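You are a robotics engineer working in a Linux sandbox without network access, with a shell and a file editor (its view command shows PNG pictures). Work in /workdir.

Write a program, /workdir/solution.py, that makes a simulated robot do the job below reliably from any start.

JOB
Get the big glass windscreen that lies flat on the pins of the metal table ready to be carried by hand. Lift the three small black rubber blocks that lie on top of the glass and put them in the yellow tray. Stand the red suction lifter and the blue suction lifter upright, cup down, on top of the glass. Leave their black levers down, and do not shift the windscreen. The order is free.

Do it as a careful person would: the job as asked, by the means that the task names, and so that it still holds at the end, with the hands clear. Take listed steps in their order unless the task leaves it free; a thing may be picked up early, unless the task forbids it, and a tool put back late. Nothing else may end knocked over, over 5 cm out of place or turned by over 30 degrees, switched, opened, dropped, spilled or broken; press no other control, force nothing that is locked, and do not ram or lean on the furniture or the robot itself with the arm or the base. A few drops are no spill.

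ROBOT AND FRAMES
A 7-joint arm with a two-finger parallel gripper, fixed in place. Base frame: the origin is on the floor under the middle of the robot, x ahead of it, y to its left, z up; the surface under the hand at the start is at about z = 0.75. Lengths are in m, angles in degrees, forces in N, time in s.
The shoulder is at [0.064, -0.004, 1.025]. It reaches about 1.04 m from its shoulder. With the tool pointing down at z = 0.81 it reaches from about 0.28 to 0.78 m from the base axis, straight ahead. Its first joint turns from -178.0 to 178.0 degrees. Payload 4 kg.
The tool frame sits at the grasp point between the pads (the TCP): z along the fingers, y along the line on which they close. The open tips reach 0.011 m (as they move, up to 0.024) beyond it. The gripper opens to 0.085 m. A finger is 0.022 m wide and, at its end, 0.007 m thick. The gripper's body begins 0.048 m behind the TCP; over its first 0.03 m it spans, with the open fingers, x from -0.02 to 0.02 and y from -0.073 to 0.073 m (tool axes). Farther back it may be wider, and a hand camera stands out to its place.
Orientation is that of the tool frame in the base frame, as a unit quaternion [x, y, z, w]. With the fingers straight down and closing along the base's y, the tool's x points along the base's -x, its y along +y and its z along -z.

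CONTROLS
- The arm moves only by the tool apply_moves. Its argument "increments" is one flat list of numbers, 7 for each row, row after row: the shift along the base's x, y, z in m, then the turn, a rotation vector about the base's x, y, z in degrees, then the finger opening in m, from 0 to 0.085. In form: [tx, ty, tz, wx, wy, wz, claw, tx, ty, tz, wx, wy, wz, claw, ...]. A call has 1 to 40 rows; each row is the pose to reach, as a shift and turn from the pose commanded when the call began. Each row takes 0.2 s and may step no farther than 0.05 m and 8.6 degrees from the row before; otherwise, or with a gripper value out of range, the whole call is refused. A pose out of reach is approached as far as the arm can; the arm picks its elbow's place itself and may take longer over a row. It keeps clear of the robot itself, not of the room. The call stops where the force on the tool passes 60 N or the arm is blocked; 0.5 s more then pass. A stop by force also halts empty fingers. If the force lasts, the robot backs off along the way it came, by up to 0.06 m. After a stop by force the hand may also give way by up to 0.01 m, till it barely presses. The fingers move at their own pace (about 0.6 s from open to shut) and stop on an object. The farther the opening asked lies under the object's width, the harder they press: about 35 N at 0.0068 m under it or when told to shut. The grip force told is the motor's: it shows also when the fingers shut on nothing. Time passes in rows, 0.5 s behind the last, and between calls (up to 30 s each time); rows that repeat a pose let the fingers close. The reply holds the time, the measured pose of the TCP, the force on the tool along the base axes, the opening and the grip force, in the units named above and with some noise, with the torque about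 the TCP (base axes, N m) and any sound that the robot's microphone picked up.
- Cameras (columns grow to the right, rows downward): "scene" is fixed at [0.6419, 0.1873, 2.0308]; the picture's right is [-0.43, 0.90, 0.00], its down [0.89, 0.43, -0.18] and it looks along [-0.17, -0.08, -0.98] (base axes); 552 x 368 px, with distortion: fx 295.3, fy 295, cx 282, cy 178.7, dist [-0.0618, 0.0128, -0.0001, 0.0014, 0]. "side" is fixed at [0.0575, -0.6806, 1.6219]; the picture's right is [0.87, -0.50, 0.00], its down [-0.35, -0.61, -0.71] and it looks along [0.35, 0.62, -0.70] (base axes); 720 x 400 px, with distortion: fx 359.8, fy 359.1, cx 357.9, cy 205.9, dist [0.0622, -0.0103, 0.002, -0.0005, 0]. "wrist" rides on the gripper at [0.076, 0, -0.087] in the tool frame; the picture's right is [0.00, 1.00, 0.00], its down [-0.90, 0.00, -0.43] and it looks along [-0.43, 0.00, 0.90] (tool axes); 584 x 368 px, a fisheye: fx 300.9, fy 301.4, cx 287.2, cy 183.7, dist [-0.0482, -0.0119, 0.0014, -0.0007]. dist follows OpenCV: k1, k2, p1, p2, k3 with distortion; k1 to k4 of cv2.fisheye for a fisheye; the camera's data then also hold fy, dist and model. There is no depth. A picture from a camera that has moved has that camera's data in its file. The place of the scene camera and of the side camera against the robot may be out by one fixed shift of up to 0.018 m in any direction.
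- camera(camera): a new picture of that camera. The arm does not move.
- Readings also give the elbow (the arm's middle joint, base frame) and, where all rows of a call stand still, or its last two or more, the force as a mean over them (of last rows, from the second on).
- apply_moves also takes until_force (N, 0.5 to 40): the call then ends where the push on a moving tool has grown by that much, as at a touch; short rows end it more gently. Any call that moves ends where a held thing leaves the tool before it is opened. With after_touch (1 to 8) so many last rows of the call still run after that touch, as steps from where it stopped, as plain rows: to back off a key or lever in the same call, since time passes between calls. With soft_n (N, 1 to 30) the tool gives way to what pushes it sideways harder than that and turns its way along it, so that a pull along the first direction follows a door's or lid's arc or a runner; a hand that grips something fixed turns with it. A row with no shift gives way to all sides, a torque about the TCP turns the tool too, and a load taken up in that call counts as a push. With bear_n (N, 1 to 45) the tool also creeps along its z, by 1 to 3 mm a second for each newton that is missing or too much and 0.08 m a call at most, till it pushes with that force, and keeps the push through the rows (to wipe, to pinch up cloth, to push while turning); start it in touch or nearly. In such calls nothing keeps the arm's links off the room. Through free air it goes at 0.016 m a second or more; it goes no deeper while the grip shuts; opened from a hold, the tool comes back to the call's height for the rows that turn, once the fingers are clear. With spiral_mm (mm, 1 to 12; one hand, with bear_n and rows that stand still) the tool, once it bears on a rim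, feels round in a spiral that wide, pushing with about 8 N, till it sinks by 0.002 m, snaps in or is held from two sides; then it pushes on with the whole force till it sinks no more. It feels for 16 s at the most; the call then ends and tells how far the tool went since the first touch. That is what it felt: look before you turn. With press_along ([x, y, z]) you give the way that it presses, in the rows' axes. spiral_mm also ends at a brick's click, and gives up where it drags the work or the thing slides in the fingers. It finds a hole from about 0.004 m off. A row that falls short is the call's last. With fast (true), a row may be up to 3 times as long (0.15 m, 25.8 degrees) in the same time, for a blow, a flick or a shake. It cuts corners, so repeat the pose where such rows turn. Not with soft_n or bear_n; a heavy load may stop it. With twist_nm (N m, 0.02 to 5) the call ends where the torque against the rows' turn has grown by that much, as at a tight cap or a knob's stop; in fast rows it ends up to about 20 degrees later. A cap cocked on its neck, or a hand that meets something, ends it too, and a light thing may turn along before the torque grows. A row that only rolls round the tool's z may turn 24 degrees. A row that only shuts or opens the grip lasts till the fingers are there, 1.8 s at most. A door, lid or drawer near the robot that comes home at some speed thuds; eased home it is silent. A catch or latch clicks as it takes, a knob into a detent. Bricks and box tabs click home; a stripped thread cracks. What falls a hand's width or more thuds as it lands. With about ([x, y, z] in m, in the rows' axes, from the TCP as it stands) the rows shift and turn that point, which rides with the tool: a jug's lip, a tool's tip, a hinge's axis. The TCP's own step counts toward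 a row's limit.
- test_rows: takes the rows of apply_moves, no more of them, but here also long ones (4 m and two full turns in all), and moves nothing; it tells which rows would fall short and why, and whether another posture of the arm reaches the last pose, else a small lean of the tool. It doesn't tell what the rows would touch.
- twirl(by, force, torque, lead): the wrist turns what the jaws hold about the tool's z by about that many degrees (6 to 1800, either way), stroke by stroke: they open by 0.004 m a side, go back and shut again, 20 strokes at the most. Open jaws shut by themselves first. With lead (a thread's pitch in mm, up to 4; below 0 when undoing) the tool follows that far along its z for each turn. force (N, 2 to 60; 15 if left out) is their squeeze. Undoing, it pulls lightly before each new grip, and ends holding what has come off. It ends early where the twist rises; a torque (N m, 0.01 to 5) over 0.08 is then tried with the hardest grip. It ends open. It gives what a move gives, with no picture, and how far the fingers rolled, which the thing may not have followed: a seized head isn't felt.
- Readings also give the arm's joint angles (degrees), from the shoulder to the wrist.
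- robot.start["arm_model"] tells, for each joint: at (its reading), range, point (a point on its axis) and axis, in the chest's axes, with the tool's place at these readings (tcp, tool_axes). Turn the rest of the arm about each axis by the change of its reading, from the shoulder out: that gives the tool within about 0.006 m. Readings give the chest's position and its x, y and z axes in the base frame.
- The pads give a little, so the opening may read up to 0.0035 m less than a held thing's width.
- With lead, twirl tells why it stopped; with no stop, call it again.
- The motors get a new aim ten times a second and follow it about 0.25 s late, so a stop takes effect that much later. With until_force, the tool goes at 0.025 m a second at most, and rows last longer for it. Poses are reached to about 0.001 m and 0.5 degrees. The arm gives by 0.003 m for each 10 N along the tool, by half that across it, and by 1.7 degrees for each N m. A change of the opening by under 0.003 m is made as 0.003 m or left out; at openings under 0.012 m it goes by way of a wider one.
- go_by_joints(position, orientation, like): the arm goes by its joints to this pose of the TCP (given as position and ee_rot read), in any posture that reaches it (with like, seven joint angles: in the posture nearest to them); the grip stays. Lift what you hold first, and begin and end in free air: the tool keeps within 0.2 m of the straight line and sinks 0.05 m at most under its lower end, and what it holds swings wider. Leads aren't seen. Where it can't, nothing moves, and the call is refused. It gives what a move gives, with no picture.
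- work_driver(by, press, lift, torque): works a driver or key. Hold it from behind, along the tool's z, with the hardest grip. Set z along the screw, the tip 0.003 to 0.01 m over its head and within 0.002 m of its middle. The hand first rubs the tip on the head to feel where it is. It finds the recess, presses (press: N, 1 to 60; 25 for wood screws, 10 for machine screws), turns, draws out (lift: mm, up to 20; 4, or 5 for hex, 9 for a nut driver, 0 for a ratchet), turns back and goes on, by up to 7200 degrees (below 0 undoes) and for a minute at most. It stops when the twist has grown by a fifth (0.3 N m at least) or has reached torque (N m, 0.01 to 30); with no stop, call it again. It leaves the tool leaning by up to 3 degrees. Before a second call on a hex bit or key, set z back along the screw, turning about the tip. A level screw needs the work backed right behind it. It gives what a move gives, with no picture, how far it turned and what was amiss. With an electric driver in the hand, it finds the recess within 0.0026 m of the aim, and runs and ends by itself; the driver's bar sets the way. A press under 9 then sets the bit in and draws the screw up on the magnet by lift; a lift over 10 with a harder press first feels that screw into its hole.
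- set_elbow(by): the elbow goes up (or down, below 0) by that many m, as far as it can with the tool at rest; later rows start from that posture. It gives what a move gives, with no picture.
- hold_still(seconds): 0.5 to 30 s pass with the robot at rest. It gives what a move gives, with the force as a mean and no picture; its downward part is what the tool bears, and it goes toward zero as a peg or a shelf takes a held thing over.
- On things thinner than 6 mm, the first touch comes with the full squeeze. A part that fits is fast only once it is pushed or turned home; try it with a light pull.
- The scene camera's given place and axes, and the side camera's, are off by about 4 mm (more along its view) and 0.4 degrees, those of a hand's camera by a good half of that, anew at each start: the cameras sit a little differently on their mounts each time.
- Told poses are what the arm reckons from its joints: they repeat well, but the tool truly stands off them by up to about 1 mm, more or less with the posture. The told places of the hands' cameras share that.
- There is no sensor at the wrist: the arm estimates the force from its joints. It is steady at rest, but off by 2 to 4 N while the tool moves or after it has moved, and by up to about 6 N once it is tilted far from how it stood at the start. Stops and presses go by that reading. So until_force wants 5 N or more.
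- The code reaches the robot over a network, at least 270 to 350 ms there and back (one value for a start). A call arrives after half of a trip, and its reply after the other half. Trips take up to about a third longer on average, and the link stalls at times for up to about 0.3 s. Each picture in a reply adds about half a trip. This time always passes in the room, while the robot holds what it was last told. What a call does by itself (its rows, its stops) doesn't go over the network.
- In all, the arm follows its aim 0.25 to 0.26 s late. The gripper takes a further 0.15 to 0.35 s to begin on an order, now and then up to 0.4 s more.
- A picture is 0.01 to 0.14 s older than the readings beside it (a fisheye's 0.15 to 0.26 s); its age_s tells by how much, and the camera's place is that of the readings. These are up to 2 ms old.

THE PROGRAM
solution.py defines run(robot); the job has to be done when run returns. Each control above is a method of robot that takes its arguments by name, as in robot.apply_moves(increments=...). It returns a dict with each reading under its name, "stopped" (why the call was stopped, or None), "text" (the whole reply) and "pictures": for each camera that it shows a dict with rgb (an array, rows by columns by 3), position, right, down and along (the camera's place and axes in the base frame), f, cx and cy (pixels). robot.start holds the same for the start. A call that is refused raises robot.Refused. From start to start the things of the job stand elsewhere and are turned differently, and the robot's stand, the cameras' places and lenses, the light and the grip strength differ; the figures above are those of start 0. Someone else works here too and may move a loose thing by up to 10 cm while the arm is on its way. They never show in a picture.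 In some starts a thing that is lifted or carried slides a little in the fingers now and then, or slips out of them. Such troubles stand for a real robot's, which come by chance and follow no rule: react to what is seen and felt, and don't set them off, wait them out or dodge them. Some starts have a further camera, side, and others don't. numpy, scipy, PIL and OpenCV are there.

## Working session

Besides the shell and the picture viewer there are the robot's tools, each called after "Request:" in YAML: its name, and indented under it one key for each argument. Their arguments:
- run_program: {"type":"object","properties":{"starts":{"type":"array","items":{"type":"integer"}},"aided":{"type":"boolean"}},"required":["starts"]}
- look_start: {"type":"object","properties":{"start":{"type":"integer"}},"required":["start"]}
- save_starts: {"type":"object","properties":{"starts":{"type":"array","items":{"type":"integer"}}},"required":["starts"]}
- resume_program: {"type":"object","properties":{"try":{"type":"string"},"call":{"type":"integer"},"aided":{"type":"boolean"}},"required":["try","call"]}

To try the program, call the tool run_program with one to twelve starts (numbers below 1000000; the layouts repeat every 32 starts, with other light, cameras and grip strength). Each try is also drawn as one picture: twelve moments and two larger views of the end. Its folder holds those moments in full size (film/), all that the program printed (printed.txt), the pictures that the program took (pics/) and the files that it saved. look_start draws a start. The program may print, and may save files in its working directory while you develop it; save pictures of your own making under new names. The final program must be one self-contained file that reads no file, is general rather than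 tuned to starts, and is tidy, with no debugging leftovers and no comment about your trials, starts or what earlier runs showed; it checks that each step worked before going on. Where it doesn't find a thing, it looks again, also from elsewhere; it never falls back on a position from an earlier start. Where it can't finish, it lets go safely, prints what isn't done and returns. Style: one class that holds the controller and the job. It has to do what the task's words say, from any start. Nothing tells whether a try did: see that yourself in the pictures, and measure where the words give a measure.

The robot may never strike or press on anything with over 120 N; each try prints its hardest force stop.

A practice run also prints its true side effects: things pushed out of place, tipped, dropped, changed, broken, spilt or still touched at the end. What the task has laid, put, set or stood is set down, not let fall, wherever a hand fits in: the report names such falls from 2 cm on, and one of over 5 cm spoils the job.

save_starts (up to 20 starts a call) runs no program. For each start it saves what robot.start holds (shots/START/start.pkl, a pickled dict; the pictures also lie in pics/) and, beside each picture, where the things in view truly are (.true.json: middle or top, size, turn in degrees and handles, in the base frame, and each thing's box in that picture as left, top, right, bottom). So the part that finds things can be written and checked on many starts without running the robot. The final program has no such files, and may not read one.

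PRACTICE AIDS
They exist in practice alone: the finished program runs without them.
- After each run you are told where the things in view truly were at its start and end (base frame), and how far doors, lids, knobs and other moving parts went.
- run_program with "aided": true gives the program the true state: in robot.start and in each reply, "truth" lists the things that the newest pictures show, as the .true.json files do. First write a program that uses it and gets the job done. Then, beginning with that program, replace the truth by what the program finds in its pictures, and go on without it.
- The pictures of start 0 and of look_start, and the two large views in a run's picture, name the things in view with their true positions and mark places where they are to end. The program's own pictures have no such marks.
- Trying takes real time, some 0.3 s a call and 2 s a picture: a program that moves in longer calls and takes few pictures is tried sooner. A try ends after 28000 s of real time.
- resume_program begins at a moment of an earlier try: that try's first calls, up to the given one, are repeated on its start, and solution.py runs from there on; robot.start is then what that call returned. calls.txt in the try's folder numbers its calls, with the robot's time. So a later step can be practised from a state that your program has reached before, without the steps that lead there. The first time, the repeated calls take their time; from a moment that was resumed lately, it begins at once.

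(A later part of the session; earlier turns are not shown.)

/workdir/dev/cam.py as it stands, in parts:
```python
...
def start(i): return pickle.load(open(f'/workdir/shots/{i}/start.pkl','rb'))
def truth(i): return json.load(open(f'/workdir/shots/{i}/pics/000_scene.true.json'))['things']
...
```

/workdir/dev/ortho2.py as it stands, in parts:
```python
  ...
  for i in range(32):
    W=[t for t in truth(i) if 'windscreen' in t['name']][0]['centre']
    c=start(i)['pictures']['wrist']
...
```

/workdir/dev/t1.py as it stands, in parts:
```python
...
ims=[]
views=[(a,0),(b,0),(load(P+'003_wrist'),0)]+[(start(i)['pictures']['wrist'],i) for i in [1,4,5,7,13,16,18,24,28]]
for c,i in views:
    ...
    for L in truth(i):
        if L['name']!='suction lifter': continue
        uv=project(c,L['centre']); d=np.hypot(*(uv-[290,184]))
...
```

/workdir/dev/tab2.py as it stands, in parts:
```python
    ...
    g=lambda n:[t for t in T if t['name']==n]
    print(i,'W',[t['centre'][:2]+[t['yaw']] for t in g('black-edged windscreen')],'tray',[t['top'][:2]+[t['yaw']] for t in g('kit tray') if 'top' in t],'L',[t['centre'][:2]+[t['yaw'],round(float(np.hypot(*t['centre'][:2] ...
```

View /workdir/dev/g.png

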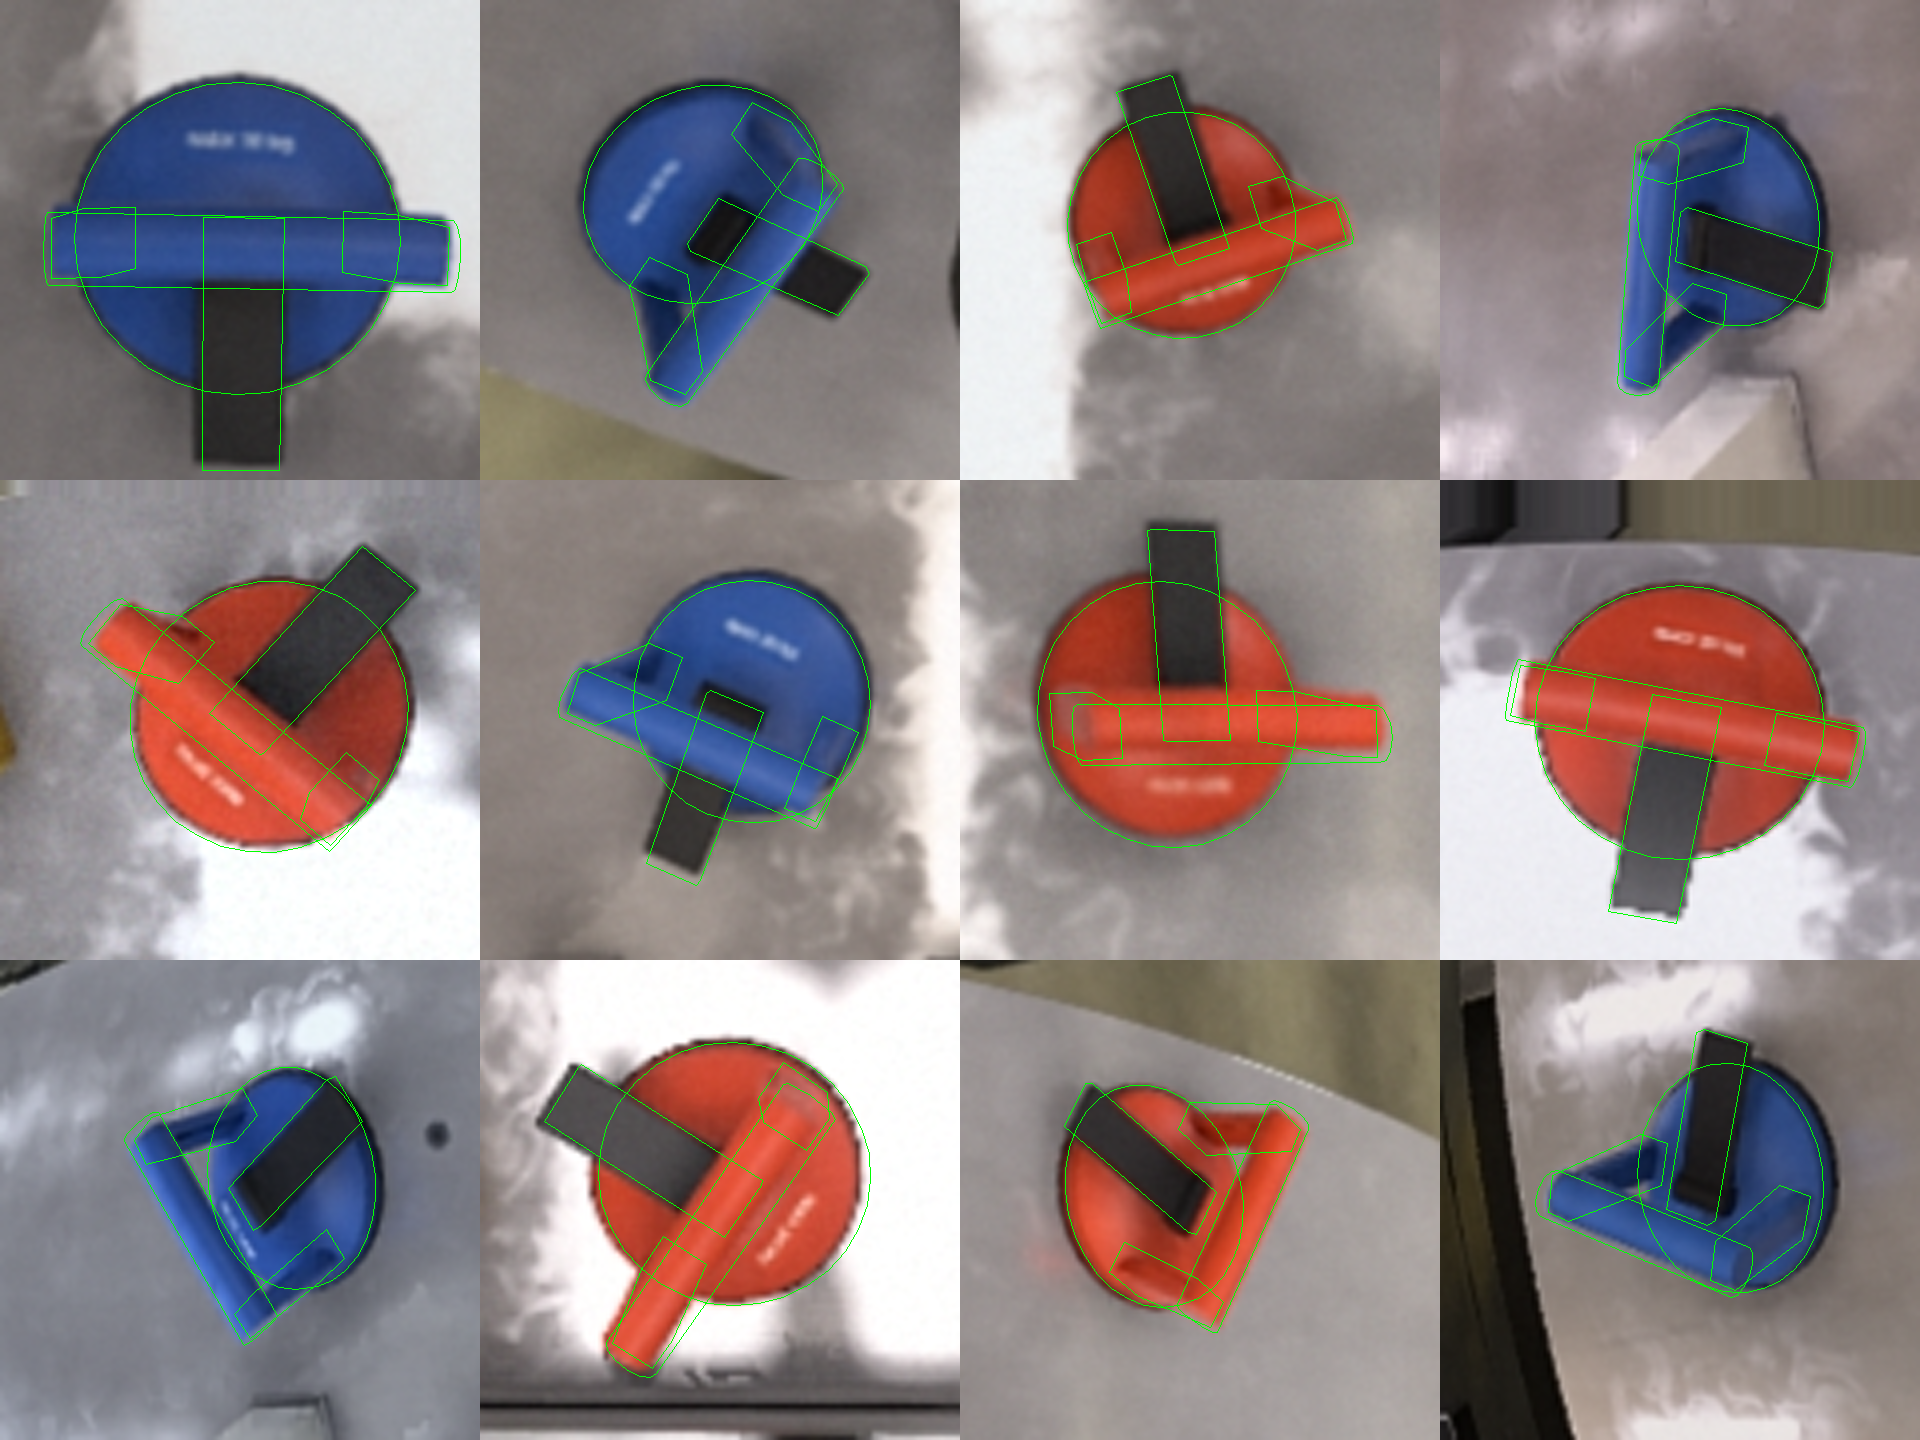

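```bash
cd /workdir; cat > solution.py <<'E'
"""Move the rubber blocks from the windscreen into the tray and stand both suction lifters on the glass.

Poses are 4 x 4 matrices in the base frame; lengths are in m and angles in degrees.
"""
from itertools import product

import cv2
import numpy as np
from scipy.optimize import minimize
from scipy.spatial.transform import Rotation

# The workstation, in the windscreen's frame: origin on the floor under its middle, x away from the robot.
TABLE_Z = 0.75
TABLE_X, TABLE_Y = (-0.80, 0.45), (-1.05, 1.0)
GLASS_Z, GLASS_SAG = 0.977, 0.13            # its top lies at GLASS_Z - GLASS_SAG * y ** 2
GLASS_HALF, GLASS_BAND = (0.44, 0.757), 0.085
ROLLERS, ROLLER_RADIUS = ((-0.483, 0.104), (-0.483, -0.266)), 0.032
POSTS, POST_HALF = ((-0.484, 0.563), (-0.484, -0.525)), (0.031, 0.025)
RAIL, RAIL_HALF, RAIL_Z = (-0.483, -0.065), (0.03, 0.275), 0.805
STOPS_Z = 0.989                             # top of the rollers and the posts

# The loose things; each has its origin under its middle.
BLOCK_COUNT, BLOCK_SIZE = 3, (0.035, 0.018, 0.012)
TRAY_HALF, TRAY_RIM, TRAY_FLOOR = (0.1, 0.08), 0.035, 0.004
CUP_RADIUS, BAR_HEIGHT, BAR_RADIUS, BAR_HALF = 0.059, 0.086, 0.011, 0.057
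LIFTERS = ("red", "blue")
HUES = {"red": 5.0, "blue": 222.0, "tray": 44.0}

# The hand.
FINGERS_DOWN = np.diag([1.0, -1.0, -1.0, 1.0])
LENS = np.array([0.076, 0.0, -0.087])
FULL_OPENING, TOUCH_N = 0.085, 7.0
TRIES = 5
UP = np.array([0.0, 0.0, 1.0])


class WindscreenJob:
    def __init__(self, robot):
        self.robot = robot
        self.reading = robot.start
        self.grip = FULL_OPENING
        self.load = None                    # balls round the held thing, in the tool frame
        self.glass = None
        self.things = {}                    # last seen poses of the tray and the lifters
        self.blocks = []                    # last seen (pose, size) of the blocks in view
        arm = robot.start["arm_model"]
        links = np.array([arm["point"][1], arm["point"][3], arm["point"][5], arm["tcp"]])
        self.links = np.linalg.norm(np.diff(links, axis=0), axis=1)
        self.shoulder = np.array(robot.start["chest position"]) + [*arm["point"][0][:2], links[0, 2]]

    # ------------------------------------------------------------------ geometry

    @staticmethod
    def frame(position=(0.0, 0.0, 0.0), yaw=0.0, tilt=(0.0, 0.0)):
        """A pose that is turned by yaw about the vertical and then tilted about its own x and y."""
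        pose = np.eye(4)
        turn = Rotation.from_rotvec([0.0, 0.0, yaw], degrees=True)
        pose[:3, :3] = (turn * Rotation.from_rotvec([*tilt, 0.0], degrees=True)).as_matrix()
        pose[:3, 3] = position
        return pose

    @staticmethod
    def shifted(pose, shift):
        pose = pose.copy()
        pose[..., :3, 3] += shift
        return pose

    def backed(self, pose, distance):
        """A tool pose drawn back along its fingers."""
        return self.shifted(pose, -distance * pose[..., :3, 2])

    @staticmethod
    def outward(pose, points):
        """Points given in a pose's frame, in the base frame."""
        return np.asarray(points) @ pose[:3, :3].T + pose[:3, 3]

    @staticmethod
    def inward(pose, points):
        """Points given in the base frame, in a pose's frame."""
        return (np.asarray(points) - pose[:3, 3]) @ pose[:3, :3]

    @staticmethod
    def gap(a, b):
        """Distance and angle between two poses."""
        cosine = (np.trace(a[:3, :3].T @ b[:3, :3]) - 1) / 2
        return np.linalg.norm(a[:3, 3] - b[:3, 3]), np.degrees(np.arccos(np.clip(cosine, -1, 1)))

    @staticmethod
    def corners(xs, ys, zs):
        return np.array(list(product(xs, ys, zs)), float)

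    @staticmethod
    def ring(radius, z, count=24):
        angle = np.linspace(0, 2 * np.pi, count, endpoint=False)
        return np.c_[radius * np.cos(angle), radius * np.sin(angle), np.full(count, z)]

    def on_glass(self, x, y, yaw=0.0):
        """The pose of a thing that rests on the curved glass at (x, y) of the windscreen's frame."""
        slope = -np.degrees(np.arctan(2 * GLASS_SAG * y))
        return self.glass @ self.frame((x, y, GLASS_Z - GLASS_SAG * y * y), 0.0, (slope, 0.0)) @ self.frame(yaw=yaw)

    def resting(self, surface, x, y, yaw=0.0):
        """The pose of a thing that rests on a surface at (x, y) of the base frame."""
        if surface == "glass":
            return self.on_glass(*self.inward(self.glass, (x, y, 0.0))[:2], yaw)
        return self.frame((x, y, TABLE_Z + (TRAY_FLOOR if surface == "tray" else 0.0)), yaw)

    def covers(self, surface, point):
        """Whether a surface extends to the point, as seen from above."""
        if surface == "tray":
            return "tray" in self.things and all(abs(self.inward(self.things["tray"], point)[:2]) < TRAY_HALF)
        x, y, _ = self.inward(self.glass, point)
        if surface == "glass":
            return abs(x) < GLASS_HALF[0] and abs(y) < GLASS_HALF[1]
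        return TABLE_X[0] < x < TABLE_X[1] and TABLE_Y[0] < y < TABLE_Y[1]

    # ------------------------------------------------------------------ shapes, as lists of (convex part, shade)

    def lifter_shape(self):
        cup = np.r_[self.ring(0.058, 0.006), self.ring(0.056, 0.012), self.ring(0.04, 0.024), self.ring(0.02, 0.029)]
        lever = self.corners((-0.0135, 0.0135), (-0.078, 0.008), (0.035, 0.042))
        post = np.r_[self.corners((0.036, 0.053), (-0.011, 0.011), (0.015,)),
                     self.corners((0.044, 0.056), (-0.009, 0.009), (BAR_HEIGHT,))]
        bar = np.r_[self.ring(BAR_RADIUS, -BAR_HALF, 12), self.ring(BAR_RADIUS, BAR_HALF, 12)][:, ::-1]
        return [(cup, 255), (lever, 0), (post, 255), (post * (-1, 1, 1), 255), (bar + BAR_HEIGHT * UP, 255)]

    def tray_shape(self):
        rim = self.corners((-1, 1), (-1, 1), (1,)) * (*TRAY_HALF, TRAY_RIM)
        return [(np.r_[rim, rim * (0.97, 0.97, 0.0)], 255)]

    def block_shape(self, size):
        return [(self.corners((-0.5, 0.5), (-0.5, 0.5), (0, 1)) * size, 255)]

    @staticmethod
    def tip_reach(opening):
        """How far the fingertips stand out beyond the TCP."""
        return 0.024 - 0.013 * (opening / FULL_OPENING) ** 2

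    def hand_shape(self, opening):
        half, tip = opening / 2, self.tip_reach(opening)
        pad = np.r_[self.corners((-0.013, 0.013), (half - 0.002, half + 0.01), (tip + 0.002,)),
                    self.corners((-0.015, 0.015), (half - 0.002, half + 0.02), (tip - 0.04,))]
        links = np.r_[self.corners((-0.02, 0.02), (half - 0.002, half + 0.036), (tip - 0.036,)),
                      self.corners((-0.024, 0.024), (0.0, 0.076), (-0.075,))]
        return [(part * (1, side, 1), 255) for part in (pad, links) for side in (-1, 1)]

    # ------------------------------------------------------------------ pictures

    @staticmethod
    def project(pic, points):
        """Pixels of base-frame points; far outside the picture where the lens doesn't show them."""
        x, y, z = np.moveaxis((points - pic["position"]) @ np.array([pic["right"], pic["down"], pic["along"]]).T, -1, 0)
        k = np.asarray(pic.get("dist", np.zeros(5)))
        across = np.hypot(x, y) + 1e-9
        angle = np.minimum(np.arctan2(across, z), 1.15)
        if pic.get("model") == "fisheye":
            scale = angle * np.polyval([*k[3::-1], 1.0], angle ** 2) / across
            u, v = x * scale, y * scale
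        else:
            x, y = x * np.tan(angle) / across, y * np.tan(angle) / across
            r2 = x * x + y * y
            scale = np.polyval([k[4], k[1], k[0], 1.0], r2)
            u = x * scale + 2 * k[2] * x * y + k[3] * (r2 + 2 * x * x)
            v = y * scale + 2 * k[3] * x * y + k[2] * (r2 + 2 * y * y)
        return np.stack([pic["f"] * u + pic["cx"], pic.get("fy", pic["f"]) * v + pic["cy"]], -1)

    def hit(self, pic, pixel, surface, height):
        """Where a pixel's ray passes at a height over a surface, or None if the surface isn't there."""
        lens = np.array([[pic["f"], 0, pic["cx"]], [0, pic.get("fy", pic["f"]), pic["cy"]], [0, 0, 1.0]])
        undistort = cv2.fisheye.undistortPoints if pic.get("model") == "fisheye" else cv2.undistortPoints
        u, v = undistort(np.array([[pixel]], float), lens, np.asarray(pic.get("dist", np.zeros(5)), float)).ravel()
        ray = u * pic["right"] + v * pic["down"] + pic["along"]
        point = self.glass[:3, 3]
        for _ in range(3):
            drop = self.resting(surface, *point[:2])[2, 3] + height - pic["position"][2]
            if drop >= 0 or ray[2] > -0.2:
                return None
            point = pic["position"] + ray * drop / ray[2]
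        return point if self.covers(surface, point) else None

    def draw(self, pic, shape, pose, box):
        """The shaded outline of a shape within box (left, top, width, height), from 0 to 1."""
        canvas = np.zeros((2 * box[3], 2 * box[2]), np.uint8)
        for part, shade in shape:
            pixels = (self.project(pic, self.outward(pose, part)) - box[:2]) * 2 + 0.5
            cv2.fillConvexPoly(canvas, cv2.convexHull(np.round(pixels * 16).astype(np.int32)), shade, cv2.LINE_8, 4)
        return cv2.resize(canvas, tuple(box[2:]), interpolation=cv2.INTER_AREA) / np.float32(255)

    def prepare(self, pic):
        """Adds the pixels' hue, saturation and value to a picture, and which of them the hand leaves open."""
        pic = dict(pic)
        for key in ("position", "right", "down", "along"):
            pic[key] = np.asarray(pic[key], float)
        pic["hsv"] = cv2.cvtColor(cv2.GaussianBlur(np.float32(pic["rgb"]), (0, 0), 0.6), cv2.COLOR_RGB2HSV)
        height, width = pic["hsv"].shape[:2]
        pic["open"] = np.ones((height, width), np.float32)
        if np.linalg.norm(pic["position"] - self.pose[:3, 3]) < 0.15:
            hand = self.draw(pic, self.hand_shape(self.reading["opening"]), self.pose, np.array([0, 0, width, height]))
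            rows, columns = np.indices((height, width))
            pic["open"][(hand > 0) | (np.hypot(columns - pic["cx"], rows - pic["cy"]) > 0.48 * width)] = 0
        return pic

    def picture(self, camera="wrist"):
        return self.prepare(self.robot.camera(camera=camera)["pictures"][camera])

    def match(self, pic, seen, shape, rest, guesses):
        """Fits a shape's outline to the seen pixels. rest(x, y, yaw) gives its pose, guesses are such triples.

        Returns the pose, the overlap (0 to 1) and the share of the outline that is in view.
        """
        outline = np.concatenate([self.project(pic, self.outward(rest(*guess), part))
                                  for guess in guesses for part, _ in shape])
        low, high = outline.min(0), outline.max(0)
        border = 0.15 * max(high - low) + 3
        box = np.r_[low - border, high - low + 2 * border].astype(int)
        crop = np.float32([[1, 0, -box[0]], [0, 1, -box[1]]])
        seen, visible = (cv2.warpAffine(image, crop, tuple(box[2:])) for image in (seen, pic["open"]))

        def misfit(place):
            drawn = self.draw(pic, shape, rest(*place), box)
            return np.sum(visible * (drawn - seen) ** 2) / (np.sum(visible * (drawn ** 2 + seen ** 2)) + 1e-6)

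        stride = 0.08 * np.ptp(shape[0][0], axis=0).max()
        best = min((minimize(misfit, guess, method="Nelder-Mead", options={
            "initial_simplex": np.vstack([guess, guess + np.diag([stride, stride, 10.0])]),
            "xatol": 0.2, "fatol": 1e-4, "maxfev": 140}) for guess in sorted(np.array(guesses), key=misfit)[:2]),
            key=lambda result: result.fun)
        drawn = self.draw(pic, shape, rest(*best.x), box)
        return rest(*best.x), 1 - best.fun, np.sum(drawn * visible) / (np.sum(drawn) + 1e-6)

    # ------------------------------------------------------------------ finding things

    def glass_marks(self, gap):
        """Pairs of points, the first one brighter, across the edges of the glass's rim, the rollers and the posts."""
        pairs = []
        for y in np.linspace(-0.66, 0.66, 34):
            z = GLASS_Z - GLASS_SAG * y * y
            pairs.append(((-GLASS_HALF[0], y, z), (-1, 0, 0)))
            pairs.append(((GLASS_BAND - GLASS_HALF[0], y, z), (1, 0, 0)))
        for centre, way in product(ROLLERS, self.ring(1.0, 0.0, 20)):
            pairs.append((np.r_[centre, STOPS_Z] + ROLLER_RADIUS * way, way))
        for centre, side, along in product(POSTS, (-1, 1), np.linspace(-0.7, 0.7, 3)):
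            pairs.append(((centre[0] + 0.013 * along, centre[1] + side * POST_HALF[1], STOPS_Z), (0, side, 0)))
            pairs.append(((centre[0] + 0.013 * side, centre[1] + along * POST_HALF[1], STOPS_Z), (side, 0, 0)))
        for x, side in product(np.linspace(-0.38, -0.1, 8), (-1, 1)):
            y = GLASS_HALF[1] - 0.065 * (x + GLASS_HALF[0])
            pairs.append(((x, side * y, GLASS_Z - GLASS_SAG * y * y), (0, side, 0)))
        edges, ways = np.array(pairs, float).transpose(1, 0, 2)
        return np.stack([edges - gap * ways, edges + gap * ways])

    def glass_scores(self, pics, places, gap):
        """How well the windscreen's edges show in the pictures for each (x, y, yaw): 1 at best."""
        marks = self.glass_marks(gap)
        spots = (marks[..., 0] + 1j * marks[..., 1]) * np.exp(1j * np.radians(places[:, 2, None, None]))
        spots += (places[:, 0] + 1j * places[:, 1])[:, None, None]
        points = np.stack([spots.real, spots.imag, np.broadcast_to(marks[..., 2], spots.shape)], -1)
        total, count = 0.0, 0.0
        for pic in pics:
            pale = np.where(pic["open"] > 0, pic["hsv"][..., 2] * (1 - pic["hsv"][..., 1]), np.nan)
            pixels = np.float32(self.project(pic, points)).reshape(len(places), -1, 2)
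            values = cv2.remap(pale, pixels, None, cv2.INTER_LINEAR, borderValue=np.nan).reshape(spots.shape)
            contrast = np.tanh((values[:, 0] - values[:, 1]) / 25)
            total, count = total + np.nansum(contrast, 1), count + np.isfinite(contrast).sum(1)
        return total / (count + 30)

    def find_glass(self, pics):
        """The windscreen's pose from hand camera pictures, or None."""
        best = np.array([1.0, 0.0, 0.0])
        for spans, steps, gap in (((0.24, 0.39, 6), (0.015, 0.015, 3), 0.012),
                                  ((0.02, 0.032, 3), (0.004, 0.004, 0.75), 0.006),
                                  ((0.005, 0.005, 0.6), (0.001, 0.001, 0.2), 0.003)):
            places = best + self.corners(*(np.arange(-s, s + d / 2, d) for s, d in zip(spans, steps)))
            scores = np.concatenate([self.glass_scores(pics, part, gap) for part in np.array_split(places, 8)])
            best = places[scores.argmax()]
        self.note("glass", best.round(4), scores.max())
        return self.frame((*best[:2], 0.0), best[2]) if scores.max() > 0.4 else None

    @staticmethod
    def blobs(mask, least):
        """(mask, middle pixel) of each patch of at least so many pixels, the largest first."""
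        _, labels, stats, middles = cv2.connectedComponentsWithStats(np.uint8(mask))
        order = 1 + np.argsort(-stats[1:, cv2.CC_STAT_AREA])
        return [(labels == i, middles[i]) for i in order if stats[i, cv2.CC_STAT_AREA] >= least]

    @staticmethod
    def coloured(pic, name):
        """How much each pixel has the colour of the tray or a lifter, from 0 to 1."""
        hue, saturation, value = np.moveaxis(pic["hsv"], -1, 0)
        fits = (abs((hue - HUES[name] + 180) % 360 - 180) < 20) & (value > 35)
        return np.float32(fits * np.clip((saturation - (0.5 if name == "tray" else 0.35)) / 0.2, 0, 1))

    def find(self, pic, name):
        """The pose of the tray or a lifter in a picture, or None; what is found is remembered."""
        seen = self.coloured(pic, name) * pic["open"]
        if name == "tray":
            shape, surfaces, yaws = self.tray_shape(), ("table",), range(0, 180, 20)
        else:
            shape, surfaces, yaws = self.lifter_shape(), ("table", "glass"), range(0, 360, 20)
        fits = []
        patches = self.blobs(cv2.dilate(seen, np.ones((5, 5))) > 0.5, 150)[:4]
        for (_, middle), surface in product(patches, surfaces):
            point = self.hit(pic, middle, surface, 0.03)
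            if point is not None:
                fits.append(self.match(pic, seen, shape, lambda *place: self.resting(surface, *place),
                                       [(*point[:2], yaw) for yaw in yaws]))
        self.note(name, [(f[0][:3, 3].round(3).tolist(), round(float(f[1]), 3), round(float(f[2]), 2)) for f in fits])
        fits = [fit for fit in fits if fit[1] > 0.88 and fit[2] > 0.6]
        if not fits:
            return None
        self.things[name] = max(fits, key=lambda fit: fit[1])[0]
        return self.things[name]

    def find_blocks(self, pic, surface):
        """(pose, size) of each block that lies on a surface; size is its length, width and height as it lies."""
        value = pic["hsv"][..., 2]
        distance = pic["position"][2] - (GLASS_Z if surface == "glass" else TABLE_Z)
        span = int(0.045 * pic["f"] / max(distance, 0.1)) | 1
        ground = cv2.morphologyEx(value, cv2.MORPH_CLOSE, np.ones((span, span)))
        dark = np.clip((0.75 - value / (ground + 1)) / 0.3, 0, 1) * pic["open"]
        length, width, height = BLOCK_SIZE
        sizes = (BLOCK_SIZE, (length, height, width), (width, height, length))
        found = []
        for patch, middle in self.blobs(dark > 0.5, 12):
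            point = self.hit(pic, middle, surface, height / 2)
            if point is None or np.percentile(value[patch], 30) > 90:
                continue
            area = patch.sum() * (np.linalg.norm(point - pic["position"]) / pic["f"]) ** 2 / (length * width)
            if not 0.3 < area < 2.0:
                continue
            seen = np.float32(dark * cv2.dilate(np.uint8(patch), np.ones((3, 3))))
            fits = []
            for size in sizes:
                fits.append((*self.match(pic, seen, self.block_shape(size), lambda *place: self.resting(surface, *place),
                                         [(*point[:2], yaw) for yaw in range(0, 180, 20)]), size))
                if fits[-1][1] > 0.95:
                    break
            pose, overlap, in_view, size = max(fits, key=lambda fit: fit[1])
            self.note("block", surface, pose[:3, 3].round(4), round(float(overlap), 3), round(float(in_view), 2), size,
                      round(area, 2), np.percentile(value[patch], 30))
            if overlap > 0.9 and in_view > 0.8:
                found.append((pose, size))
        return found

    def note(self, *words):
        print(f"[{self.reading['time_s']:.0f}]", *words)

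    @property
    def pose(self):
        pose = np.eye(4)
        pose[:3, :3] = Rotation.from_quat(self.reading["ee_rot"]).as_matrix()
        pose[:3, 3] = self.reading["position"]
        return pose
E
cat > dev/t2.py <<'E'
import sys,time; sys.path.insert(0,'/workdir')
from cam import *
import solution as S
class R: pass
ims=[]
for i in range(32):
    r=R(); r.start=start(i); J=S.WindscreenJob(r); notes=[]; J.note=lambda *a: notes.append(a)
    T=truth(i); W=[t for t in T if 'windscreen' in t['name']][0]['centre']
    pics={k:J.prepare(p) for k,p in r.start['pictures'].items()}
    t=time.time(); g=J.find_glass([pics['wrist']]); print(i,'glass',((notes[-1][1]-[*W[:2],0])*[1000,1000,1]).round(1),round(notes[-1][2],2),round(time.time()-t,1))
    J.glass=J.frame((*W[:2],0))
    for cam in ['wrist','scene','side']:
        out=[]
        for n in ['red','blue','tray']:
            p=J.find(pics[cam],n)
            if p is None: out.append(f'{n}:NONE{[x[1:] for x in notes[-1][1]]}'); continue
            c=[t for t in T if t['name']==('kit tray' if n=='tray' else 'suction lifter')]
            L=min(c,key=lambda t:np.linalg.norm(np.array(t.get('centre',t.get('top')))[:2]-p[:2,3]))
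            e=(p[:2,3]-np.array(L.get('centre',L.get('top')))[:2])*1000; m=180 if n=='tray' else 360
            out.append(f"{n}:{e[0]:.0f},{e[1]:.0f},{(np.degrees(np.arctan2(p[1,0],p[0,0]))-L['yaw']+m/2)%m-m/2:.0f}({max(x[1] for x in notes[-1][1]):.2f})")
        b=J.find_blocks(pics[cam],'glass'); B=np.array([t['centre'] for t in T if 'block' in t['name']])
        print('   ',cam,' '.join(out),'blocks',[int(np.linalg.norm(B[:,:2]-p[:2,3],axis=1).min()*1000) for p,s in b],round(time.time()-t,1))
    if i<2:
        im=pics['wrist']['rgb'][:,:,::-1].copy(); im[...,1][pics['wrist']['open']==0]+=60; cv2.imwrite(f'h{i}.png',im)
E
cd dev; python3 t2.py
```

```text
0 glass [-6.  -1.  -0.2] 0.36 0.7
    wrist red:-2,1,-1(0.98) blue:NONE[(0.992, 0.3)] tray:-2,-6,-0(0.99) blocks [] 1.2
    scene red:11,7,1(0.98) blue:10,5,0(0.93) tray:9,10,-0(0.98) blocks [13, 12, 12] 1.8
    side red:14,2,-8(0.93) blue:12,4,0(0.95) tray:12,6,-1(0.98) blocks [12, 12] 3.3
1 glass [ 0.   0.  -0.2] 0.47 0.6
    wrist red:0,0,-1(0.97) blue:0,3,-2(0.95) tray:-2,-1,0(0.98) blocks [3] 0.9
    scene red:17,11,0(0.97) blue:17,15,-1(0.95) tray:19,14,-0(0.94) blocks [18, 16, 17] 1.6
    side red:11,2,-0(0.97) blue:11,2,-2(0.96) tray:11,4,1(0.98) blocks [10, 10, 10] 2.5
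2 glass [ -4. -43.   0.] 0.37 0.6
    wrist red:-7,-7,3(0.97) blue:1,-2,-1(0.96) tray:-5,-0,1(0.99) blocks [2, 3] 1.0
    scene red:13,-6,-0(0.96) blue:16,-3,2(0.95) tray:11,-4,0(0.97) blocks [13, 14, 12] 2.0
    side red:3,-1,1(0.97) blue:2,5,-3(0.92) tray:2,-2,-1(0.96) blocks [3, 1, 4] 2.5
3 glass [-5. -2.  0.] 0.46 0.5
    wrist red:-3,-1,-1(0.98) blue:NONE[] tray:-5,-4,0(0.99) blocks [1] 1.0
    scene red:NONE[(0.872, 1.0)] blue:12,7,0(0.95) tray:13,7,1(0.97) blocks [12, 10, 9] 1.6
    side red:2,1,-1(0.89) blue:3,5,0(0.97) tray:4,6,2(0.97) blocks [5, 8, 4] 3.1
4 glass [-6.   3.   0.2] 0.37 0.6
    wrist red:-3,2,1(0.97) blue:NONE[] tray:-2,1,0(0.98) blocks [] 0.9
    scene red:-10,-6,-1(0.97) blue:-12,-2,-0(0.92) tray:-11,-4,2(0.96) blocks [7, 13, 13] 2.3
    side red:NONE[(0.861, 1.0)] blue:-4,-4,5(0.91) tray:-9,-4,1(0.91) blocks [5, 5, 6] 3.1
5 glass [-5.  -7.  -0.6] 0.47 0.6
    wrist red:-3,-7,1(0.97) blue:-3,-0,0(0.96) tray:-4,-1,-0(0.98) blocks [6] 0.9
    scene red:18,-1,-1(0.97) blue:23,1,-4(0.96) tray:22,2,-0(0.98) blocks [18, 17, 18, 588] 1.7
    side red:10,-4,3(0.97) blue:11,2,-1(0.95) tray:8,-1,-0(0.90) blocks [10, 9, 8] 2.0
6 glass [-5.   2.  -0.2] 0.45 0.5
    wrist red:-1,-1,1(0.97) blue:-2,3,-2(0.94) tray:-3,-3,-1(0.97) blocks [2, 5] 0.7
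    scene red:16,11,-3(0.90) blue:13,7,-1(0.93) tray:13,9,-2(0.89) blocks [18, 14, 11] 1.4
    side red:16,-7,-3(0.97) blue:13,-6,4(0.90) tray:NONE[(0.853, 1.0), (0.771, 1.0)] blocks [12, 12, 12] 1.8
7 glass [-5. -2.  0.] 0.5 0.4
    wrist red:-5,-0,-1(0.98) blue:-5,0,3(0.92) tray:-9,-2,0(0.99) blocks [] 0.7
    scene red:8,-3,2(0.96) blue:8,-3,10(0.93) tray:6,-3,0(0.98) blocks [7, 7, 6] 1.6
    side red:5,2,-0(0.98) blue:4,2,-2(0.93) tray:2,4,-0(0.98) blocks [6, 6, 7] 2.0
8 glass [-5. -1.  0.] 0.46 0.3
    wrist red:-2,1,-1(0.98) blue:-2,5,-4(0.95) tray:-6,3,-0(0.98) blocks [5] 0.6
    scene red:5,1,2(0.89) blue:-1,3,-1(0.97) tray:0,4,-1(0.98) blocks [2, 2, 2] 1.0
    side red:-2,1,0(0.92) blue:-1,-1,-5(0.92) tray:-1,2,-1(0.99) blocks [4, 4, 5] 1.4
9 glass [-3.   2.   0.2] 0.53 0.4
    wrist red:-3,-1,1(0.98) blue:-3,-1,-4(0.93) tray:-6,-2,-1(0.98) blocks [1, 1, 0] 0.7
    scene red:-10,-22,-2(0.97) blue:-13,-21,3(0.93) tray:NONE[(0.824, 1.0)] blocks [22, 23, 23] 1.2
    side red:-6,-19,2(0.97) blue:NONE[(0.78, 1.0)] tray:-8,-12,-1(0.97) blocks [14, 15, 17] 1.5
10 glass [-4.  -6.  -0.2] 0.49 0.4
    wrist red:-1,-8,1(0.93) blue:1,-2,-1(0.96) tray:-1,-4,0(0.98) blocks [4] 0.6
    scene red:4,-1,-1(0.97) blue:8,4,-0(0.94) tray:5,1,1(0.95) blocks [2, 4, 3] 1.3
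    side red:NONE[(0.673, 1.0)] blue:-14,2,3(0.90) tray:-17,3,0(0.97) blocks [13, 13, 13] 1.6
11 glass [-5.  3.  0.] 0.51 0.3
    wrist red:-1,-4,-0(0.97) blue:-1,1,1(0.96) tray:-6,0,1(0.98) blocks [4] 0.6
    scene red:9,-4,-2(0.97) blue:12,2,2(0.97) tray:13,-2,-0(0.91) blocks [7, 7, 8] 1.0
    side red:1,1,3(0.96) blue:5,1,-0(0.97) tray:-2,3,0(0.98) blocks [3, 3, 3] 1.3
12 glass [-3.  -3.  -0.2] 0.58 0.4
    wrist red:-2,-4,-2(0.95) blue:-3,-3,-2(0.96) tray:-5,-1,0(0.99) blocks [1, 1, 1] 0.7
    scene red:9,-6,0(0.97) blue:9,-1,-8(0.91) tray:10,-3,0(0.98) blocks [6, 8, 8] 1.0
    side red:-7,-6,-1(0.98) blue:-8,-5,-3(0.91) tray:-7,-9,0(0.97) blocks [218, 11, 10, 10] 1.6
13 glass [-5.  5.  0.] 0.35 0.4
    wrist red:-2,1,-0(0.98) blue:NONE[] tray:-3,-2,-1(0.97) blocks [] 0.5
    scene red:19,-6,1(0.95) blue:14,4,-4(0.95) tray:14,-3,-1(0.94) blocks [16, 692, 14, 15] 1.1
    side red:17,-2,-3(0.96) blue:19,1,-5(0.91) tray:17,-3,-2(0.96) blocks [16, 16, 16] 1.6
14 glass [-3.   4.   0.2] 0.52 0.4
    wrist red:-2,1,3(0.96) blue:-2,4,-0(0.97) tray:-3,3,1(0.99) blocks [3] 0.7
    scene red:5,8,2(0.96) blue:NONE[(0.784, 1.0)] tray:3,8,1(0.92) blocks [10, 9, 8] 1.3
    side red:4,-2,-3(0.97) blue:NONE[(0.652, 1.0)] tray:-1,-1,0(0.93) blocks [0, 1, 2] 1.9
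15 glass [-1.  -3.  -0.2] 0.47 0.5
    wrist red:2,-1,0(0.97) blue:0,0,-3(0.97) tray:-2,0,0(0.96) blocks [1] 0.9
    scene red:-3,-19,-2(0.98) blue:NONE[(0.864, 1.0)] tray:-4,-13,-0(0.97) blocks [16, 18, 14] 1.4
    side red:-7,-13,-2(0.95) blue:-9,-12,-0(0.96) tray:-6,-10,-0(0.98) blocks [15, 14, 13, 812] 2.6
16 glass [-2.  5.  0.] 0.35 0.4
    wrist red:2,-6,-3(0.97) blue:2,2,1(0.95) tray:-3,-2,-0(0.94) blocks [0, 3] 0.9
    scene red:5,-12,-1(0.97) blue:2,-5,2(0.96) tray:1,-10,0(0.93) blocks [9, 11, 10] 1.5
    side red:-2,-30,-3(0.96) blue:-1,-16,0(0.97) tray:-4,-17,-1(0.96) blocks [17, 21, 25] 1.9
17 glass [-5.   1.   0.2] 0.52 0.5
    wrist red:-2,-3,-2(0.96) blue:-1,-1,0(0.97) tray:-5,-1,-0(0.98) blocks [2] 0.8
    scene red:10,-22,-2(0.97) blue:NONE[(0.295, 1.0)] tray:10,-22,1(0.96) blocks [24, 22, 22] 1.3
    side red:5,-13,2(0.89) blue:NONE[(0.539, 1.0), (0.581, 1.0), (0.441, 1.0)] tray:0,-12,6(0.90) blocks [16, 16, 16] 2.2
18 glass [-3. -6.  0.] 0.44 0.4
    wrist red:-2,-4,1(0.98) blue:NONE[(0.995, 0.29)] tray:-2,-6,1(0.99) blocks [] 0.7
    scene red:-12,-12,2(0.96) blue:-13,-1,2(0.95) tray:-9,-3,0(0.94) blocks [18, 15] 1.6
    side red:NONE[(0.843, 1.0)] blue:-15,-5,0(0.97) tray:-18,-3,2(0.91) blocks [12, 13, 15] 3.0
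19 glass [-7.   0.   0.4] 0.41 0.5
    wrist red:-1,-7,-2(0.98) blue:NONE[(0.998, 0.24)] tray:0,-6,0(0.98) blocks [] 1.0
    scene red:5,14,-1(0.96) blue:6,11,-2(0.96) tray:7,13,-1(0.97) blocks [14, 15, 14] 1.8
    side red:6,10,1(0.96) blue:NONE[(0.83, 1.0)] tray:NONE[(0.705, 1.0), (0.146, 1.0)] blocks [12, 15, 13] 2.6
20 glass [-3.   3.   0.2] 0.47 0.5
    wrist red:-3,1,-0(0.98) blue:NONE[(0.995, 0.54)] tray:-3,-2,-0(0.99) blocks [1] 1.0
    scene red:-4,2,2(0.95) blue:0,9,-2(0.90) tray:-5,6,-1(0.90) blocks [3, 4, 3] 2.0
    side red:10,-7,2(0.97) blue:15,-3,4(0.97) tray:13,-2,-0(0.99) blocks [10, 10, 10] 2.8
21 glass [-7.   1.   0.4] 0.51 0.5
    wrist red:-5,-5,2(0.99) blue:NONE[(0.995, 0.47)] tray:-9,-5,1(0.99) blocks [] 0.8
    scene red:-4,0,4(0.92) blue:-6,7,-3(0.96) tray:-4,4,0(0.98) blocks [5, 5, 6] 1.1
    side red:NONE[(0.835, 1.0)] blue:NONE[(0.775, 1.0)] tray:-14,-4,-0(0.98) blocks [4, 9, 1] 1.6
22 glass [-6.   5.   0.2] 0.41 0.3
    wrist red:-3,-3,-2(0.98) blue:NONE[(0.966, 0.54)] tray:-5,-2,0(0.97) blocks [7, 4] 0.6
    scene red:7,9,1(0.97) blue:NONE[(0.868, 1.0)] tray:9,12,-0(0.95) blocks [645, 11, 11, 691, 12] 1.0
    side red:10,14,-5(0.95) blue:7,14,4(0.93) tray:9,15,1(0.97) blocks [13, 15] 1.5
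23 glass [ 0. -3.  0.] 0.55 0.4
    wrist red:0,-0,-2(0.95) blue:-1,-2,1(0.97) tray:-4,-1,0(0.99) blocks [3, 4] 0.8
    scene red:17,19,0(0.96) blue:19,18,-2(0.98) tray:17,17,-0(0.96) blocks [22, 21, 22] 1.9
    side red:5,10,-0(0.97) blue:6,13,-3(0.98) tray:6,5,-0(0.97) blocks [12, 13, 14] 2.6
24 glass [-2. -1.  0.] 0.52 0.5
    wrist red:1,-2,-3(0.96) blue:-1,3,-5(0.95) tray:-1,-1,-0(0.98) blocks [1, 1] 0.9
    scene red:-5,13,-3(0.96) blue:NONE[(0.777, 1.0)] tray:-1,12,-1(0.96) blocks [11, 686, 12, 11] 1.6
    side red:5,5,-0(0.98) blue:NONE[(0.7, 1.0)] tray:4,3,0(0.97) blocks [6, 7, 7] 2.6
25 glass [-5.   2.   0.2] 0.55 0.3
    wrist red:NONE[(0.995, 0.36)] blue:-4,-0,1(0.96) tray:-8,3,1(0.99) blocks [] 0.6
    scene red:7,-0,-1(0.96) blue:2,4,-1(0.97) tray:2,2,-0(0.94) blocks [3, 6, 5] 0.9
    side red:4,8,2(0.94) blue:5,9,-2(0.98) tray:3,11,-0(0.97) blocks [9, 8, 7] 1.4
26 glass [-5.  -5.  -0.2] 0.41 0.4
    wrist red:-2,-3,-1(0.98) blue:-6,-3,3(0.95) tray:-5,-3,-0(0.99) blocks [] 0.6
    scene red:-5,8,2(0.98) blue:-4,4,1(0.97) tray:-7,5,-0(0.96) blocks [8, 7, 6] 1.4
    side red:NONE[(0.794, 1.0)] blue:-2,4,0(0.98) tray:-4,4,-0(0.95) blocks [2, 2, 4] 2.4
27 glass [-5.   3.   0.4] 0.49 0.4
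    wrist red:-3,-3,0(0.98) blue:NONE[(0.838, 0.59)] tray:-7,-2,0(0.99) blocks [4] 0.9
    scene red:16,4,3(0.98) blue:10,10,-1(0.96) tray:10,7,-1(0.98) blocks [10, 9, 12] 1.9
    side red:15,-8,1(0.93) blue:14,-0,-1(0.97) tray:12,-5,0(0.98) blocks [15, 15, 16] 2.7
28 glass [-11.  161.    2.6] 0.23 0.3
    wrist red:0,-4,-2(1.00) blue:-3,6,3(0.94) tray:-3,2,-0(0.99) blocks [] 0.5
    scene red:8,-11,1(0.97) blue:3,-5,3(0.94) tray:8,-6,-2(0.98) blocks [11, 11, 9] 1.0
    side red:-5,-9,2(0.98) blue:-5,-8,1(0.96) tray:-6,-7,-2(0.98) blocks [11, 8, 8, 969] 1.6
29 glass [-2.  -1.  -0.2] 0.54 0.3
    wrist red:-1,1,0(0.99) blue:-2,-1,-4(0.94) tray:-3,-1,0(0.98) blocks [1] 0.6
    scene red:-3,13,2(0.98) blue:-8,13,-0(0.97) tray:-3,13,-0(0.98) blocks [11, 12, 9] 1.4
    side red:1,22,-4(0.98) blue:NONE[(0.75, 1.0)] tray:NONE[(0.87, 1.0)] blocks [18, 19, 21, 448] 1.9
30 glass [-6.   0.  -0.4] 0.4 0.3
    wrist red:NONE[(0.94, 0.38)] blue:-1,-2,-1(0.97) tray:-1,-1,0(0.99) blocks [3, 5] 0.7
    scene red:-11,-13,-1(0.97) blue:-18,-14,1(0.94) tray:-14,-12,-1(0.97) blocks [19, 20, 20] 1.1
    side red:-15,-10,-2(0.96) blue:-13,-6,-0(0.98) tray:-12,-5,1(0.98) blocks [15, 16, 17] 1.5
31 glass [-2.  -5.  -0.2] 0.46 0.3
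    wrist red:1,-2,-2(0.96) blue:-0,2,0(0.94) tray:-2,-3,-0(0.98) blocks [1] 0.6
    scene red:-14,-17,-2(0.97) blue:-19,-13,-2(0.95) tray:-16,-15,-0(0.99) blocks [303, 20, 22, 22] 1.3
    side red:-5,-14,3(0.97) blue:-6,-17,6(0.97) tray:-8,-16,-1(0.95) blocks [13, 12, 13] 2.0
```

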